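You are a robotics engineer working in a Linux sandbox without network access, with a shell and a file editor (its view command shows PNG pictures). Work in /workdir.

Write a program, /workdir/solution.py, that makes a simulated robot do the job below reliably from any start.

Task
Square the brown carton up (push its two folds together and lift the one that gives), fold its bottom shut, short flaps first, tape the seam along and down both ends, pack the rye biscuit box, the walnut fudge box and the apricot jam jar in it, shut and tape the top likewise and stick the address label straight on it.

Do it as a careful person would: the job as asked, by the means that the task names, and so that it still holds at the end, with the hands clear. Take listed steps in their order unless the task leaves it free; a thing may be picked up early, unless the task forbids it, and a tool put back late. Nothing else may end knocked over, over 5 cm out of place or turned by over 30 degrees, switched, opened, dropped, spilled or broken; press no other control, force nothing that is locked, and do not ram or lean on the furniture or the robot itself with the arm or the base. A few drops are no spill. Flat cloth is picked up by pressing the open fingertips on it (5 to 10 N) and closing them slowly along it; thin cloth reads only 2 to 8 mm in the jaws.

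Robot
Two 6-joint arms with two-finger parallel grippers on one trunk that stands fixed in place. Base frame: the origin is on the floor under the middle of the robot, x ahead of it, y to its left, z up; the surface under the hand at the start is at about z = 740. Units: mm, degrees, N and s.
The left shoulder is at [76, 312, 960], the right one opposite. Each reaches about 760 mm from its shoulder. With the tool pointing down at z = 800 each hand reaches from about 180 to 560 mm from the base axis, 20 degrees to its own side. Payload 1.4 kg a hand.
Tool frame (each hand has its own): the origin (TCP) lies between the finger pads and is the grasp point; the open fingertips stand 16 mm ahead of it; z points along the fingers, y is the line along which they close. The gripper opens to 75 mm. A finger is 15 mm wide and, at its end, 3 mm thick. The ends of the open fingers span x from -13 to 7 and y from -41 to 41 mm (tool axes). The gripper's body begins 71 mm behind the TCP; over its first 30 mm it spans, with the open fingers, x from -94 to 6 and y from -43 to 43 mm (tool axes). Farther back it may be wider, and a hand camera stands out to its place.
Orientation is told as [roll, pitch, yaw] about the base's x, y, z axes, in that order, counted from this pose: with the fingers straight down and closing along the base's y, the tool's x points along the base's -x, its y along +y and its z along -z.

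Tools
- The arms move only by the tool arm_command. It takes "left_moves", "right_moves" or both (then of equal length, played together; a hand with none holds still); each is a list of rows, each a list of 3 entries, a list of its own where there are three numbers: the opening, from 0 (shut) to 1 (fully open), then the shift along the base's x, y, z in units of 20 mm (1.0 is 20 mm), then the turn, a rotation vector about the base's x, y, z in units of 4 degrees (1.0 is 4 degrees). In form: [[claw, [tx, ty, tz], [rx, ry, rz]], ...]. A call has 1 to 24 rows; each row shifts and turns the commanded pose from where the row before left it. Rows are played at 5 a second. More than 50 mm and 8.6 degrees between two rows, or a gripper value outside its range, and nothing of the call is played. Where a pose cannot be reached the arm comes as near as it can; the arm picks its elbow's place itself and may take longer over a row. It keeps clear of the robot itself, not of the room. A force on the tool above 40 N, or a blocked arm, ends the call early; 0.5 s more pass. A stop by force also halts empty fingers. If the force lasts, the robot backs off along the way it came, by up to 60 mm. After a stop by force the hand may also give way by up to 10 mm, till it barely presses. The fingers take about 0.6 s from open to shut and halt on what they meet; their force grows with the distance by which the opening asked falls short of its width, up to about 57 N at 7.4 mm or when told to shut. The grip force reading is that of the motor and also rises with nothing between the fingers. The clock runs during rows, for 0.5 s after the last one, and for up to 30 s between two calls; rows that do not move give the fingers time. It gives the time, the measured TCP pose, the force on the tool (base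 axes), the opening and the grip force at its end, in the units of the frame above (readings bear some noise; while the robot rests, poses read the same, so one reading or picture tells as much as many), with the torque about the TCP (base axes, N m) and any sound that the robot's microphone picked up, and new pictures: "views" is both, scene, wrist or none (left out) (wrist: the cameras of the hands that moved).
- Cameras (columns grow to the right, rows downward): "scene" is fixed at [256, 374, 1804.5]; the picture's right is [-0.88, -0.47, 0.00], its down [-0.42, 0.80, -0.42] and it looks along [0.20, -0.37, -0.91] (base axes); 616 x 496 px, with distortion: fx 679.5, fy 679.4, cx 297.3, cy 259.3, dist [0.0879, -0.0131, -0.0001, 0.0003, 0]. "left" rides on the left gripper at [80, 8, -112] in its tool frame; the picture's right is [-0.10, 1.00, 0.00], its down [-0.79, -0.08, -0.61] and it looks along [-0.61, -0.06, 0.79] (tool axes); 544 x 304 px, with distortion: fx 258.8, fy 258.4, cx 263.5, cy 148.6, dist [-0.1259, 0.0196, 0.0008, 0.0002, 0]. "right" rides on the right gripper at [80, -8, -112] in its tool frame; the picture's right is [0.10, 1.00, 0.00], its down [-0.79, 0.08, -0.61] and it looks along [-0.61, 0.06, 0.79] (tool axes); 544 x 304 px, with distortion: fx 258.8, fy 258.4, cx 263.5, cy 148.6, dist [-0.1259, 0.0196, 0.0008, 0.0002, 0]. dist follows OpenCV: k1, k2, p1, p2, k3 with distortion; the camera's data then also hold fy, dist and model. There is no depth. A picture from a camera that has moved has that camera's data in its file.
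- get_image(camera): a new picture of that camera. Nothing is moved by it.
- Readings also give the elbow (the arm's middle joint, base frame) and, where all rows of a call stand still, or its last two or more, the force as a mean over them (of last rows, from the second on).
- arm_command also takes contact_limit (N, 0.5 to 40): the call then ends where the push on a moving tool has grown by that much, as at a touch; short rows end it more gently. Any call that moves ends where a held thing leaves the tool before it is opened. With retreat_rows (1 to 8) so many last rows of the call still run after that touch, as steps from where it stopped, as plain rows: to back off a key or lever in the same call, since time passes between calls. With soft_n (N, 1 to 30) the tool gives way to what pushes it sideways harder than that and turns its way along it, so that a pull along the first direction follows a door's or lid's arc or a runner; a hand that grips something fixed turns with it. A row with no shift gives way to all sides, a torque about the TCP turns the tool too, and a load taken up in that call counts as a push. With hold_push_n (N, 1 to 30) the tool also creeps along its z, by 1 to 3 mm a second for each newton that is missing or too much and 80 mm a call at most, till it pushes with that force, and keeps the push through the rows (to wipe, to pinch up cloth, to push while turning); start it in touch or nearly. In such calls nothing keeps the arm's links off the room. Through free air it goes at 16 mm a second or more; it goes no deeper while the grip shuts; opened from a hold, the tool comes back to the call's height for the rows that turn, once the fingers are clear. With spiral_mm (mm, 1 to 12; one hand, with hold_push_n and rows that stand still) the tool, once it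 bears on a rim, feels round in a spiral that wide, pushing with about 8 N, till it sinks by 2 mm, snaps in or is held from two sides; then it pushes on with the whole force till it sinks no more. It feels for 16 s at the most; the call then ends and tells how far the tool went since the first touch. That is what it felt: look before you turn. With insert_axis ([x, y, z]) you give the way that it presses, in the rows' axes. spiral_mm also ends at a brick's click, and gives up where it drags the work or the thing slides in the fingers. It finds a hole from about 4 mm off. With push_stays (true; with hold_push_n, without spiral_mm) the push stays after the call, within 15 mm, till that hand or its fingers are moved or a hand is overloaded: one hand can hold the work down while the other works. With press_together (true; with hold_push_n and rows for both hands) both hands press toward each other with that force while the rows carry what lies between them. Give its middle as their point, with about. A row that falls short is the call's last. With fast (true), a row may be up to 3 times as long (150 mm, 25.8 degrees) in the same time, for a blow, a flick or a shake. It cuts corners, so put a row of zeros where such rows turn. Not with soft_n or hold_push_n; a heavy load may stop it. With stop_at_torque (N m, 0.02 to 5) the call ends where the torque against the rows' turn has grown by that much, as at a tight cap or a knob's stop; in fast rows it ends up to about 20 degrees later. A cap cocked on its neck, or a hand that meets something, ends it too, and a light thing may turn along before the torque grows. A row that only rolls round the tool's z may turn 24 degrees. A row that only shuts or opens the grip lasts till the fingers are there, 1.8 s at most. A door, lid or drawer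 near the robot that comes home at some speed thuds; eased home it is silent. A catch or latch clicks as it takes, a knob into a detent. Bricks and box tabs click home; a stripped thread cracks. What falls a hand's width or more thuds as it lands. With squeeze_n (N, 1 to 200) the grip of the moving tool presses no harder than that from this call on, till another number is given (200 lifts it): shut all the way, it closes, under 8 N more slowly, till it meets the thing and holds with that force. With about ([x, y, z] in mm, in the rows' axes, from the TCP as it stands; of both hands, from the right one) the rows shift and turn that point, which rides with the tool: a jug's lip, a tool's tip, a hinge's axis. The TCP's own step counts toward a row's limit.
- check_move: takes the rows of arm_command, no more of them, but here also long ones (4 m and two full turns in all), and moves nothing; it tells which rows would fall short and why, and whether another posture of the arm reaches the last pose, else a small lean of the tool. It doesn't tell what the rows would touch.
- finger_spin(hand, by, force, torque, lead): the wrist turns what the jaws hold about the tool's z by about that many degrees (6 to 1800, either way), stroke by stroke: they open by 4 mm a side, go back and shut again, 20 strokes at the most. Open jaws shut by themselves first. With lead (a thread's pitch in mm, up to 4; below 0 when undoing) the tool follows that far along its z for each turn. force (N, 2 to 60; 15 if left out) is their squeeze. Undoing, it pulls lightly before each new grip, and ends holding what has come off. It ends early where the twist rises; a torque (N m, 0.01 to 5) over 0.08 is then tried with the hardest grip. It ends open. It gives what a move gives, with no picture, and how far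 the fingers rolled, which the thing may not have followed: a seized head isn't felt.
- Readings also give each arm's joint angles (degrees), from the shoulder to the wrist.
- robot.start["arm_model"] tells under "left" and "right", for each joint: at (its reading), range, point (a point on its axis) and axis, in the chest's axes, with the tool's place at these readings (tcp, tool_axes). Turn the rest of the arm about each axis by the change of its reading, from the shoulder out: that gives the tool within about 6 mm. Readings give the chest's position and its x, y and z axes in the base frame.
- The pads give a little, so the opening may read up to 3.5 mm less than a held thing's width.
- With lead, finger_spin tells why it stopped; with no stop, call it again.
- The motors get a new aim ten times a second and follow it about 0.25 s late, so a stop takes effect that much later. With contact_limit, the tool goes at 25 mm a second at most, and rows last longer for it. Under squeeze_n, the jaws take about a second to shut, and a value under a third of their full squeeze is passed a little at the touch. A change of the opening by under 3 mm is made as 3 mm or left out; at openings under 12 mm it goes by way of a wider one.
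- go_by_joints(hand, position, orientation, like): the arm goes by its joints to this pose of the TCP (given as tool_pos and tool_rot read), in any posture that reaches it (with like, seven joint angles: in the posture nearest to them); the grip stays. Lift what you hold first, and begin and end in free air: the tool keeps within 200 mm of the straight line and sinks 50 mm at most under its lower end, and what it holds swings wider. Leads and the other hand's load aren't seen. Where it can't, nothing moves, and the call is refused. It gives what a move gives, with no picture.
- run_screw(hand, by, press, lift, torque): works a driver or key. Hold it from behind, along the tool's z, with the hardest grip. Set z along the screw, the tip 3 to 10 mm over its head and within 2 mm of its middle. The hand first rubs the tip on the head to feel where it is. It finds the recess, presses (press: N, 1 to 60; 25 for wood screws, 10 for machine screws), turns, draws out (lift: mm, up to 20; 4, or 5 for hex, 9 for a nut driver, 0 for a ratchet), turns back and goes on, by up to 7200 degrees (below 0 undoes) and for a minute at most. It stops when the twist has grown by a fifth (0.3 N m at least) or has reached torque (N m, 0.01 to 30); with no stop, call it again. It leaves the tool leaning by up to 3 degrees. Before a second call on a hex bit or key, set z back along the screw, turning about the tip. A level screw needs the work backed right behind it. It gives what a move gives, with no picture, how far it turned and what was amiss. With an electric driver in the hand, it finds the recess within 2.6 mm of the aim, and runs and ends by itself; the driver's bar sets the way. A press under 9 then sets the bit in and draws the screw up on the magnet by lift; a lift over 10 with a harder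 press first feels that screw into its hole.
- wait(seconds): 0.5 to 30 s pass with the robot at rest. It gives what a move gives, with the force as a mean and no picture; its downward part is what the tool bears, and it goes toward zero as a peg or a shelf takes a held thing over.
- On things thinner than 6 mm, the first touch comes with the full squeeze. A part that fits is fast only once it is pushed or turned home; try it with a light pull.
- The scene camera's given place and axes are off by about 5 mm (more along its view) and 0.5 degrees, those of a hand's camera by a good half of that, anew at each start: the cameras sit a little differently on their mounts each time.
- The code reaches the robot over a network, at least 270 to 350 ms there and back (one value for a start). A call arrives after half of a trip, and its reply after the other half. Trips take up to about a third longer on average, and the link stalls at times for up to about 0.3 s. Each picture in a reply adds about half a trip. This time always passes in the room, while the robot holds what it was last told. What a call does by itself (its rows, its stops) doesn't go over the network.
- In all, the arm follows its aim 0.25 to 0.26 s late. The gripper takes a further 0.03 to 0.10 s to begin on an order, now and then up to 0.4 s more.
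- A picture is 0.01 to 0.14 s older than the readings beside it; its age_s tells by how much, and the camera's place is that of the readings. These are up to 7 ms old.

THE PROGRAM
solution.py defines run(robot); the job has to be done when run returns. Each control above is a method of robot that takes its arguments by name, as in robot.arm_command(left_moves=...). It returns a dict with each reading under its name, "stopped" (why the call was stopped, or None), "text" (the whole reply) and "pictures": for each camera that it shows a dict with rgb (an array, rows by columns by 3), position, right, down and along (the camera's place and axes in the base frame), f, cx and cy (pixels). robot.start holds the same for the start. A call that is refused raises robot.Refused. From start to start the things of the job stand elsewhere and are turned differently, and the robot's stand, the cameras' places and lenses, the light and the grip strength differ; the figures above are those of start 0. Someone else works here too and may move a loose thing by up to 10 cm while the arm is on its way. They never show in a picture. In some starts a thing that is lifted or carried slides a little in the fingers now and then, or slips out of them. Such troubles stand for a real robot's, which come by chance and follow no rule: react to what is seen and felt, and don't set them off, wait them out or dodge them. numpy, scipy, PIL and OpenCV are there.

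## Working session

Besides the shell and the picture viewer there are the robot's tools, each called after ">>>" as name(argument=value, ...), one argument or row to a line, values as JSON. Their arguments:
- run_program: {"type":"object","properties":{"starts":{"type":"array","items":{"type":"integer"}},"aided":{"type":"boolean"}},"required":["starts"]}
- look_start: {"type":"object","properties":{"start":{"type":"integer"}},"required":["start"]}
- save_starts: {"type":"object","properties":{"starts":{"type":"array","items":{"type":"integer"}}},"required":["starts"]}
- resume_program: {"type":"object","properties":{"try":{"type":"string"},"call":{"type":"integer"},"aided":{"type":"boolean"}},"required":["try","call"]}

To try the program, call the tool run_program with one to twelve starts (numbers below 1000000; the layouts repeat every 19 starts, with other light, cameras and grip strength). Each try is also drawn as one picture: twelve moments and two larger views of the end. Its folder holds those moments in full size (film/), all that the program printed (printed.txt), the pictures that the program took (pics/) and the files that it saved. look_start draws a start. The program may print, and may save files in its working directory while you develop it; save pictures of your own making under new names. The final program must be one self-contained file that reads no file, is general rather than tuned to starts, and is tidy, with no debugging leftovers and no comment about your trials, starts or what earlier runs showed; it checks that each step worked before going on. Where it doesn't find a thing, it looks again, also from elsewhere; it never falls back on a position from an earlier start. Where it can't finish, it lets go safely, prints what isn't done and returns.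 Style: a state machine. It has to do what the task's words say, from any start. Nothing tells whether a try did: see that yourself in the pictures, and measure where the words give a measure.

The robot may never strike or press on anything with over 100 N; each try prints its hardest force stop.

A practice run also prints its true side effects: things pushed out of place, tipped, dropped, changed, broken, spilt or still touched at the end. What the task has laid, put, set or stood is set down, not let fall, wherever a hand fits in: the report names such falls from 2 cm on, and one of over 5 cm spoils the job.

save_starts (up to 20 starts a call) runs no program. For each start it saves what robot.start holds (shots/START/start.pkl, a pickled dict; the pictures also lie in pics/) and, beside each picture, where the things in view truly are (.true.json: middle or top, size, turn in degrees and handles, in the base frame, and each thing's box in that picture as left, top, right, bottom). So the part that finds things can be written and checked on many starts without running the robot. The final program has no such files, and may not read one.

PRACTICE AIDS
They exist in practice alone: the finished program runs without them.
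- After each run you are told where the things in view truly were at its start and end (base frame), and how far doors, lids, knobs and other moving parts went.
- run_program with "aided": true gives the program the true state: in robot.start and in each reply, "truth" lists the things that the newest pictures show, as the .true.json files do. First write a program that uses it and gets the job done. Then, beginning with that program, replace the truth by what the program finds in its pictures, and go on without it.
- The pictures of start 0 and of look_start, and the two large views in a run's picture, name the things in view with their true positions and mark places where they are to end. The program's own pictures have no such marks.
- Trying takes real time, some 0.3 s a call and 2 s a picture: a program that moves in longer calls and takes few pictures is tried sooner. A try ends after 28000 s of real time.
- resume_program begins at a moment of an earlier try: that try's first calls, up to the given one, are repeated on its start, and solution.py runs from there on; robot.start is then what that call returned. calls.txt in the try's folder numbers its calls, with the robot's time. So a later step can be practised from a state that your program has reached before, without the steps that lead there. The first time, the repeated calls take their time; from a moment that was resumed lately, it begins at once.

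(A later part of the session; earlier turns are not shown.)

```bash
cd /workdir; ls; ls dev; wc -l src/*; cat solution.py; cat dev/dry.py
```

```text
dev
pics
runs
shots
solution.py
src
st
start0
v
__pycache__
bench.py
cal1.py
cal2.py
cal3.py
cam.py
camerr.py
col.py
colr.py
crop.py
dr.sh
dry.py
e.py
ed.py
fake.py
film.py
fitk.py
flap.py
fold.py
gs.py
gun.py
harness.py
kin.py
lay.pkl
lay.py
layouts.py
lib.py
mklay.py
p.py
pinch.py
plan.py
probe.py
ro.py
see.py
sheet.py
sq.py
srch.py
stub.py
t.py
t1.py
tab.py
tab2.py
turn.py
vw.py
x1.py
x2.py
x3.py
x4.py
x_fold.py
y1.py
y10.py
y11.py
y12.py
y13.py
y14.py
y2.py
y3.py
y4.py
y5.py
y6.py
y7.py
y8.py
y9.py
z.py
   483 src/a_arms.py
   541 src/b_eyes.py
   299 src/c_poses.py
  1193 src/d_job.py
  2516 total
import sys; sys.path.insert(0,'/workdir/dev')
from harness import *
def run(robot): Dev(robot,spy=()).run(most=90,troubles=4)
from y8 import *
# dry run of the moves with the truth for eyes
def dry(n,until,verbose=False):
    j=laid(n); start=j.world['flat carton']; r=j.arms.robot; j.parks={h:j.choose_park(h) for h in HANDS}; j.settled=True; j.state='make_room'; j.park(*HANDS); out=[]
    j.fold_gives=lambda s,h:[j.arms.together([s.beside(7,h),s.squeezed(9,30,h),s.squeezed(32,16,h)])]; j.tell_carton=lambda g,v:(j.world.forget('flat carton'),j.world.put(*g[1]),'overbend')[2]; j.check_held=lambda n:None; G=[None]; gg=j.grip_goods; j.grip_goods=lambda n,*a:(G.__setitem__(0,n),out.append(n[0]+I(j.world[n])+str(a[1])) if j.state!='pack' or j.tries['shifted',n] else 0,gg(n,*a))[2]; j.look=lambda *a,**k:True; j.shots=lambda *a:[]; j.look_at_roller=lambda:np.zeros(3); j.world.shoot=lambda c:None; w=[None]; r.r['text']='heard rip'; j.check_there=lambda *a:None; j.lies_inside=lambda n:True; j.world.observe=lambda *a,**k:None
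    j.arms.gap=lambda h:max(r.r[h+'_finger_gap'],22 if 'gun' in j.state and h=='right' else 52 if j.state=='pack' and h=='left' else 2.5)
    pose=j.arms.pose; j.arms.pose=lambda h:pose(h)._replace(p=pose(h).p+Z*3.5*(j.state=='overbend'))
    def hook(x):
        A=j.arms; old=A.reply; A.reply=x; st={h:A.pose(h) for h in HANDS}; A.reply=old; B={k:b for k,b in things(j).items() if 'carton' not in k and k not in RIM and not (k=='gun' and 'gun' in j.state) and k!='label' and not (k=='feeder' and j.state=='take_label') and k!=G[0]}
        ld=dict(A.load); A.load['left']=(); s,c=rate(j,[st],B,ld['right']); A.load.update(ld); w[0]=[min(w[0][0],(s[0],*s[2:],r.rows)),min(w[0][1],(c[0],*c[2:],r.rows))]
    r.hook=hook
    for _ in range(60):
        if j.state=='done' or j.state in until: break
        st=j.state; G[0]=None; w[0]=[(99,),(99,)]; t=time.time()
        try: j.step()
        except Trouble as e: out.append(f'{st} TROUBLE {e}'); break
        j.taped=True
        if j.state=='recover': break
        if verbose or w[0][0][0]<2 or w[0][1][0]<3: out.append(f'{st}:{w[0][0]}{w[0][1]}')
    out.append(I(j.world['flat carton']-start)); return j,out
if __name__=='__main__':
    for n in eval(sys.argv[1]):
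        j,o=dry(n,sys.argv[2:]); print(n,len(j.todo),j.place,j.arms.robot.rows,*o,*[k[0]+I(j.world[k]) for k in GOODS if (abs(j.world[k]-laid(n).world[k])>1).any()],flush=True)
```

```bash
cd /workdir; cat src/a_arms.py
```

```text
"""Square a carton up, shut and tape it, pack it and label it, with two arms.

Lengths are in mm, angles in degrees, forces in N. The parts, in order: geometry,
the arms, the cameras, what is known of the room, and the job as a state machine.
"""
import re
from collections import Counter, namedtuple
from contextlib import contextmanager, suppress
from itertools import product

import cv2
import numpy as np
from scipy.ndimage import gaussian_filter1d
from scipy.sparse.csgraph import dijkstra
from scipy.spatial.transform import Rotation


class Trouble(Exception):
    """A step did not work."""


class Blocked(Trouble):
    """An arm met something."""


# ---------------------------------------------------------------- geometry

X, Y, Z = np.eye(3)
DOWN = np.diag([-1., 1., -1.])
TABLE = 740.

# aim: where the tool is to be once the joints have given way, if that is not p.
Pose = namedtuple('Pose', 'p R grip aim', defaults=(None, None, None))
Block = namedtuple('Block', 'mid axes half stuff')


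def vec(*values):
    return np.array(values, float)


def norm(v):
    return np.linalg.norm(v, axis=-1)


def unit(v):
    return np.asarray(v, float) / norm(v)


def at_most(v, length):
    return v * min(1, length / max(norm(v), 1e-9))


def sin(angle):
    return np.sin(np.radians(angle))


def cos(angle):
    return np.cos(np.radians(angle))


def atan2(y, x):
    return np.degrees(np.arctan2(y, x))


def wrap(angle, period=360):
    return (angle + period / 2) % period - period / 2


def ramp(x, zero, one):
    return np.clip((x - zero) / (one - zero), 0, 1)


def turn(rotvec):
    return cv2.Rodrigues(np.radians(rotvec).astype(float))[0]


def turn_of(R):
    return np.degrees(Rotation.from_matrix(R).as_rotvec())


def rot(axis, angle):
    return turn(unit(axis) * angle)


def heading(azimuth, dip=0):
    return vec(cos(azimuth) * cos(dip), sin(azimuth) * cos(dip), -sin(dip))


def frame(z, y=None, x=None):
    """Axes with the given z, and y or x as near to the given one as can be."""
    z = unit(z)
    if y is None:
        y = np.cross(z, x)
    y = unit(y - z * (y @ z))
    return np.column_stack([np.cross(y, z), y, z])


def block(mid, size, stuff='other', axes=np.eye(3)):
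    return Block(np.asarray(mid, float), axes, np.asarray(size, float) / 2, stuff)


def drum(mid, radius, height, stuff):
    return [block(mid, (1.966 * radius, .526 * radius, height), stuff, rot(Z, t)) for t in range(0, 180, 30)]


def sheet(corner, u, v, thickness=3.5):
    normal = unit(np.cross(u, v))
    axes = np.column_stack([unit(u), unit(v), normal])
    return block(corner + (u + v) / 2, (norm(u), norm(v), thickness), 'card', axes)


def moved(blocks, p, R):
    return [Block(p + R @ b.mid, R @ b.axes, b.half, b.stuff) for b in blocks]


def stacked(blocks):
    return [np.array([b[i] for b in blocks]) for i in range(3)]


def scatter(blocks):
    """Points all over the blocks' middle planes."""
    grid = np.array(list(product(np.linspace(-1, 1, 7), np.linspace(-1, 1, 5), [0])))
    return np.vstack([b.mid + (grid * b.half) @ b.axes.T for b in blocks])


def distances(points, blocks):
    """From each point to the nearest block; below zero inside it."""
    mid, axes, half = stacked(blocks)
    local = points @ axes.transpose(1, 0, 2).reshape(3, -1) - np.einsum('bi,bij->bj', mid, axes).ravel()
    out = np.abs(local.reshape(points.shape[:-1] + (-1, 3))) - half
    return (norm(np.maximum(out, 0)) + np.minimum(out.max(-1), 0)).min(-1)


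# ---------------------------------------------------------------- the arms

HANDS = ('left', 'right')
SIDE = {'left': 1, 'right': -1}
OTHER = {'left': 'right', 'right': 'left'}
LIMITS = np.array([[-148, 173], [-88, 118], [2, 175], [-88, 88], [2, 178], [-118, 118]], float)
STIFFNESS = vec(300, 280, 300, 15, 14, 11)  # N m per radian
UPPER_ARM, FOREARM, ELBOW_BEND = 264., np.hypot(245, 60), atan2(60, 245)
OPENING = 75.
FINGER_BALLS = 16
PLATFORM = block((-80, 0, 435), (450, 860, 870))
# The robot keeps its arms this far from its platform and mast.
BODY = [block((-67, 0, 440), (476, 860, 880)), block((-60, 0, 1300), (150, 150, 900))]


def solve(hand, p, R):
    """Joint angles for a pose, and by how many degrees they stay inside their limits."""
    side = SIDE[hand]
    wrist = p - 166.3 * R[:, 2] - 44 * R[:, 0] - (60, 300 * side, 960)
    swivel = atan2(wrist[1], wrist[0])
    local = rot(Z, -swivel) @ R
    yaw = atan2(local[1, 2], np.hypot(local[0, 2], local[2, 2]))
    pitch = atan2(-local[2, 2], local[0, 2])
    rest = (rot(Y, pitch) @ rot(Z, yaw)).T @ local
    out, up = norm(wrist[:2]) - 20 - 74 * cos(pitch), wrist[2] + 74 * sin(pitch)
    span = max(np.hypot(out, up), 20)
    shoulder, elbow = np.degrees(np.arccos(np.clip([
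        (UPPER_ARM ** 2 + span ** 2 - FOREARM ** 2) / (2 * UPPER_ARM * span),
        (UPPER_ARM ** 2 + FOREARM ** 2 - span ** 2) / (2 * UPPER_ARM * FOREARM)], -1, 1)))
    lift = 90 - atan2(up, out) - shoulder
    fore = lift + 90 - elbow + ELBOW_BEND
    roll = atan2(rest[2, 1], rest[1, 1])
    q = vec(-side * swivel, lift, 90 + fore - lift, pitch - fore, 90 + side * yaw, -side * roll)
    slack = min((q - LIMITS[:, 0]).min(), (LIMITS[:, 1] - q).min(), .6 * (UPPER_ARM + FOREARM - span))
    return q, slack


def slack(hand, pose):
    return solve(hand, pose.p, pose.R)[1]


def chain(hand, q):
    """For rows of joint angles: the TCP, the tool's axes, and a point and the axis of each joint."""
    side = SIDE[hand]
    q = np.atleast_2d(q) - (0, 0, 90, 0, 90, 0)
    links = (((0, 0, 0), -side * Z), ((20, 0, 0), Y), ((0, 0, 264), Y),
             ((245, 0, 60), Y), ((74, 0, 0), side * Z), ((0, 0, 0), -side * X))
    at, R, points, axes = vec(60, 300 * side, 960), np.tile(np.eye(3), (len(q), 1, 1)), [], []
    for angles, (step, axis) in zip(q.T, links):
        at = at + R @ vec(*step)
        points.append(at)
        axes.append(R @ axis)
        R = R @ Rotation.from_rotvec(np.radians(angles)[:, None] * axis).as_matrix()
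    R = R @ rot(Y, 90)
    return at + R @ vec(44, 0, 166.3), R, np.stack(points, 1), np.stack(axes, 1)


def pose_of(hand, q):
    p, R = chain(hand, q)[:2]
    return Pose(p[0], R[0])


def offset_pose(hand, pose, offsets):
    return pose_of(hand, solve(hand, pose.p, pose.R)[0] + offsets)


def within_limits(hand, pose):
    """The pose, tilted about its TCP as far as the wrist's limits call for."""
    for _ in range(4):
        q = solve(hand, pose.p, pose.R)[0]
        allowed = np.clip(q, LIMITS[:, 0] + 1.5, LIMITS[:, 1] - 1.5)
        if np.abs(allowed - q)[3:].max() > .3:
            pose = pose._replace(R=pose_of(hand, allowed).R)
    return pose


def pushing(hand, pose, *loads):
    """What to command so that the soft joints leave the tool at pose while it exerts loads (force, point)."""
    q = solve(hand, pose.p, pose.R)[0]
    points, axes = (part[0] for part in chain(hand, q)[2:])
    torque = sum((np.cross(at - points, force) * axes).sum(1) for force, at in loads) / 1000
    return pose_of(hand, q + np.degrees(torque / STIFFNESS))._replace(grip=pose.grip, aim=pose.p)


def tip_corner(R, along, grip=0):
    """The corner of the fingertips that leads along that direction, in tool axes."""
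    local = R.T @ along
    return vec(7 if local[0] > 0 else -13, (3 + grip * OPENING / 2) * np.sign(local[1]), 16)


def balls(hand, q, grip, load=()):
    """Middles and radii of balls that cover the arm, for rows of joint angles."""
    half = grip * OPENING / 2
    finger = ((-3, 2, 9, 9), (-6, 4, -6, 13), (-28, 4, -10, 11), (-8, 7, -28, 15), (-48, 6, -30, 14),
              (-10, 9, -54, 17), (-42, 9, -54, 17), (-76, 9, -54, 17))
    tool = [(x, s * (half + y), z, r) for x, y, z, r in finger for s in (1, -1)]
    tool += [(x, y, -80, 19) for x in (-78, -44, -10) for y in (-29, 0, 29)]
    tool += [(-80, 0, -106, 20), (-44, 0, -115, 35), (-44, 0, -150, 35)]
    tool += [(x, 8 * SIDE[hand], -112, r) for x, r in ((10, 11), (32, 11), (54, 11), (80, 21))]
    tool = np.array(tool + list(load), float)
    p, R, points, _ = chain(hand, q)
    middles, radii = [p[:, None] + tool[:, :3] @ R.transpose(0, 2, 1)], list(tool[:, 3])
    for a, b, count, radius in ((4, 3, 3, 37), (3, 2, 7, 36), (2, 1, 7, 38)):
        along = np.linspace(0, 1, count)[:, None]
        middles.append(points[:, a, None] + (points[:, b, None] - points[:, a, None]) * along)
        radii += [radius] * count
    return np.concatenate(middles, 1), np.array(radii)


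def gaps(balls_a, balls_b):
    """For each row and each of the first balls, how far it is from the nearest of the second."""
    (a, radii_a), (b, radii_b) = balls_a, balls_b
    squares = (a ** 2).sum(-1)[..., None] + (b ** 2).sum(-1)[:, None] - 2 * a @ b.transpose(0, 2, 1)
    return (np.sqrt(np.maximum(squares, 0)) - radii_b).min(-1) - radii_a


def room(steps, blocks, load=(), enough=25):
    """The least that the arms have to spare over steps of poses, to their limits, the blocks and each other.

    The load is the right hand's.
    """
    least, covers = enough, {}
    for hand in HANDS:
        rows = [i for i, step in enumerate(steps) if hand in step]
        if rows:
            q, spare = zip(*(solve(hand, *steps[i][hand][:2]) for i in rows))
            grip = max(steps[i][hand].grip or 0 for i in rows)
            middles, radii = balls(hand, np.array(q), grip, load if hand == 'right' else ())
            covers[hand] = (np.array(rows), middles, radii)
            least = min(least, 2 * min(spare), (distances(middles, blocks + BODY) - radii).min(),
                        (middles[..., 2] - radii)[:, FINGER_BALLS:].min() - TABLE)
    if len(covers) == 2:
        _, *both = np.intersect1d(covers['left'][0], covers['right'][0], return_indices=True)
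        if len(both[0]):
            pair = [(middles[rows, FINGER_BALLS:], radii[FINGER_BALLS:])
                    for rows, (_, middles, radii) in zip(both, covers.values())]
            least = min(least, gaps(*pair).min())
    return least


def arm_blocks(hand, pose, pad):
    """The arm as the cameras see it; the fingers and their base come first."""
    blocks = []
    for s in (1, -1):
        for z, back in ((8, -20), (-8, -38), (-24, -58), (-40, -80), (-60, -95)):
            thick = 3 + (24 - z) * .27
            mid = ((back + 7) / 2, s * (pose.grip * OPENING + thick) / 2, z)
            blocks.append(block(mid, vec(7 - back, thick, 18) + pad))
    blocks += [block((-44, 0, -82), vec(104, 96, 30) + pad), block((-44, 0, -150), vec(66, 66, 120) + pad),
               block((35, 8 * SIDE[hand], -112), vec(120, 24, 26) + pad)]
    blocks = moved(blocks, pose.p, pose.R)
    points = chain(hand, solve(hand, pose.p, pose.R)[0])[2][0]
    for a, b in zip(points[1:4], points[2:5]):
        axes = frame(b - a, y=np.cross(b - a, Z) + 1e-6)
        blocks.append(block((a + b) / 2, vec(80, 90, norm(b - a) + 50) + pad, axes=axes))
    return blocks


class Arms:
    """Both arms, in true poses: the joints' offsets are taken out of readings and commands."""

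    def __init__(self, robot):
        self.robot = robot
        self.reply = robot.start
        self.offsets = {hand: np.zeros(6) for hand in HANDS}
        self.trim = {hand: np.zeros(3) for hand in HANDS}
        self.load = {hand: () for hand in HANDS}
        self.sent = {hand: self.reading(hand) for hand in HANDS}
        self.heard = ''
        self.random = np.random.default_rng(0)

    def gap(self, hand):
        return self.reply[hand + '_finger_gap']

    def force(self, hand):
        return vec(*self.reply[hand + '_ft_force'])

    def reading(self, hand):
        R = Rotation.from_euler('xyz', self.reply[hand + '_tool_rot'], degrees=True).as_matrix() @ DOWN
        return Pose(vec(*self.reply[hand + '_tool_pos']), R, float(np.clip(self.gap(hand) / OPENING, 0, 1)))

    def pose(self, hand):
        reading = self.reading(hand)
        return offset_pose(hand, reading, self.offsets[hand])._replace(grip=reading.grip)

    def goal(self, hand):
        return offset_pose(hand, self.sent[hand], self.offsets[hand])._replace(grip=self.sent[hand].grip)

    def wait(self, seconds):
        self.reply = self.robot.wait(seconds=seconds)

    def rows(self, hand, poses):
        """The rows that take the hand through the poses; the last one is noted as sent."""
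        rows = []
        for pose in poses:
            old, new = self.sent[hand], within_limits(hand, offset_pose(hand, pose, -self.offsets[hand]))
            shift, swing = at_most(new.p - old.p, 49), at_most(turn_of(new.R @ old.R.T), 8.5)
            rows.append([float(pose.grip), (shift / 20).tolist(), (swing / 4).tolist()])
            self.sent[hand] = Pose(old.p + shift, turn(swing) @ old.R, float(pose.grip))
        return rows

    def play(self, tracks, **options):
        """Plays one pose a row for each hand; tells whether a touch that was asked for ended it."""
        first, count = 0, max(map(len, tracks.values()))
        while first < count:
            part = range(first, min(first + 24, count))
            moves = {hand + '_moves': self.rows(hand, [track[min(i, len(track) - 1)] for i in part])
                     for hand, track in tracks.items()}
            self.reply = self.robot.arm_command(**moves, **options)
            text, stopped = self.reply['text'], str(self.reply['stopped'] or '')
            self.heard += ' '.join(line for line in text.split('\n') if 'heard' in line)
            short = [float(length) for length in re.findall(r'short by ([\d.]+) mm', text)]
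            if stopped or short:
                for hand in tracks:
                    self.sent[hand] = self.reading(hand)._replace(grip=self.sent[hand].grip)
            if 'left the tool' in stopped and not any(self.load[hand] for hand in tracks):
                first += max(int(re.search(r'\d+', stopped)[0]) - 1, 1)
            elif stopped and 'contact_limit' in options:
                return True
            elif stopped:
                raise Blocked(stopped)
            else:
                first += 24
        return False

    def move(self, step=30, swing=7, rest=0, learn=0, **given):
        """Goes straight through the poses given for each hand, both in step.

        learn is the share of the last pose's miss that is added to the moves that follow.
        """
        ways = {hand: given.pop(hand) for hand in HANDS if hand in given}
        ways = {hand: way if isinstance(way, list) else [way] for hand, way in ways.items()}
        now = {hand: self.goal(hand) for hand in ways}
        tracks = {hand: [] for hand in ways}
        for k in range(max(map(len, ways.values()))):
            to = {}
            for hand, way in ways.items():
                p, R, grip, _ = way[min(k, len(way) - 1)]
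                to[hand] = Pose(now[hand].p if p is None else p + self.trim[hand],
                                now[hand].R if R is None else R, now[hand].grip if grip is None else grip)
            turns = {hand: turn_of(to[hand].R @ now[hand].R.T) for hand in ways}
            need = max(max(norm(to[hand].p - now[hand].p) / step, norm(turns[hand]) / swing) for hand in ways)
            count = max(int(np.ceil(need - .01)), 1)
            for hand in ways:
                for part in np.arange(1, count + 1) / count:
                    p = now[hand].p + (to[hand].p - now[hand].p) * part
                    tracks[hand].append(Pose(p, turn(turns[hand] * part) @ now[hand].R, to[hand].grip))
            now = to
        touched = self.play({hand: track + track[-1:] * rest for hand, track in tracks.items()}, **given)
        if learn and not touched:
            for hand, way in ways.items():
                self.correct(hand, way[-1], learn)
        return touched

    def together(self, steps, **options):
        return self.move(**{hand: [step[hand] for step in steps] for hand in steps[0]}, **options)

    def correct(self, hand, pose, share):
        if pose.p is not None:
            miss = (pose.p if pose.aim is None else pose.aim) - self.pose(hand).p
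            self.trim[hand] = at_most(self.trim[hand] + share * miss, 16)

    def untrim(self, *hands):
        for hand in hands or HANDS:
            self.trim[hand] = np.zeros(3)

    def shift(self, hand, by, grip=None, **options):
        return self.move(**{hand: Pose(self.goal(hand).p - self.trim[hand] + by, None, grip)}, **options)

    def jaws(self, hand, grip, **options):
        self.move(**{hand: Pose(None, None, grip)}, rest=2, **options)

    def clearance(self, hand, q, grip, blocks):
        """For rows of joint angles, how far each of the arm's balls is from the blocks and the other arm."""
        middles, radii = mine = balls(hand, q, grip, self.load[hand])
        other = self.pose(OTHER[hand])
        theirs = balls(OTHER[hand], solve(OTHER[hand], other.p, other.R)[0], other.grip, self.load[OTHER[hand]])
        things = np.minimum(distances(middles, blocks + BODY), middles[..., 2] - TABLE) - radii
        return np.minimum(things, gaps(mine, theirs))

    def route(self, hand, start, end, blocks):
        """Joint angles to pass through on a way that keeps clear of everything."""
        grip = max(start.grip, end.grip)
        ends = np.array([solve(hand, pose.p, pose.R)[0] for pose in (start, end)])
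        at_ends = self.clearance(hand, ends, grip, blocks)
        weights = vec(6, 6, 5, 4, 3.5, 2)

        def free(q, margin):
            away = norm((q[:, None] - ends) * weights)[..., None]
            need = np.minimum((at_ends - 3 + .12 * away).min(1), margin)
            return (self.clearance(hand, q, grip, blocks) >= need).all(1)

        def between(a, b):
            return np.linspace(a, b, int(norm((b - a) * weights) / 14) + 2)

        nodes = list(ends)
        for pose in (start, end):
            for by in (Z * 45, Z * 110, -pose.R[:, 2] * 45, -pose.R[:, 2] * 100):
                nodes.append(np.clip(solve(hand, pose.p + by, pose.R)[0], LIMITS[:, 0] + 3, LIMITS[:, 1] - 3))
        for margin, spread in ((22, 8), (20, 16), (14, 28), (8, 20), (2, 35)):
            line = ends[0] + (ends[1] - ends[0]) * self.random.uniform(-.1, 1.1, (90, 1))
            drawn = line + self.random.normal(size=(90, 6)) * spread + vec(0, -.6, 0, 0, 0, 0) * spread
            drawn = np.vstack([nodes[2:], np.clip(drawn, LIMITS[:, 0] + 3, LIMITS[:, 1] - 3)])
            graph = np.vstack([ends, drawn[free(drawn, margin)]])
            cost, tried = norm((graph[:, None] - graph) * weights) + 15, set()
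            for _ in range(120):
                length, before = dijkstra(cost, indices=1, return_predecessors=True)
                if not np.isfinite(length[0]):
                    break
                way = [0]
                while way[-1] != 1:
                    way.append(before[way[-1]])
                for a, b in zip(way, way[1:]):
                    if (a, b) not in tried and not free(between(graph[a], graph[b]), margin).all():
                        cost[a, b] = cost[b, a] = 0
                        break
                    tried.add((a, b))
                else:
                    return graph[way]
        raise Trouble(f'the {hand} arm finds no free way')

    def catch_up(self, hand):
        """After a stop the robot's aim may not be the one that was sent; a free hand shows where it is."""
        reading, sent = self.reading(hand), self.sent[hand]
        sag = Z * (7 if self.load[hand] else 3)
        if norm(reading.p + sag - sent.p) > 9 or norm(turn_of(reading.R @ sent.R.T)) > 5:
            self.sent[hand] = Pose(reading.p + sag, reading.R, sent.grip)

    def travel(self, hand, pose, blocks, step=35):
        """Goes to a pose through free air, round the blocks, and notes by how much it missed."""
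        self.catch_up(hand)
        start = self.goal(hand)
        pose = within_limits(hand, pose)._replace(grip=start.grip if pose.grip is None else pose.grip)
        if slack(hand, pose) < 0:
            raise Trouble(f'the {hand} arm cannot reach its place')
        way = self.route(hand, start, pose, blocks)
        p, R = chain(hand, np.vstack([np.linspace(a, b, 100) for a, b in zip(way, way[1:])]))[:2]
        moves, swings = norm(np.diff(p, axis=0)), norm(turn_of(R[1:] @ R[:-1].transpose(0, 2, 1)))
        gone = np.cumsum(np.maximum(moves, 3 * swings))
        pace = np.minimum(1, .4 + np.minimum(gone, gone[-1] - gone) / 120)
        rows = np.cumsum(np.maximum(moves / step, swings / 7.5) / pace)
        picks = np.searchsorted(rows, np.linspace(0, rows[-1], int(rows[-1]) + 2)[1:-1])
        track = [Pose(p[i], R[i], pose.grip) for i in (*picks, -1)]
        self.untrim(hand)
        self.play({hand: track})
        if norm(self.pose(hand).p - pose.p) > (45 if self.load[hand] else 25):
            raise Blocked(f'the {hand} hand did not get to its place')
        self.correct(hand, pose, .9)
```

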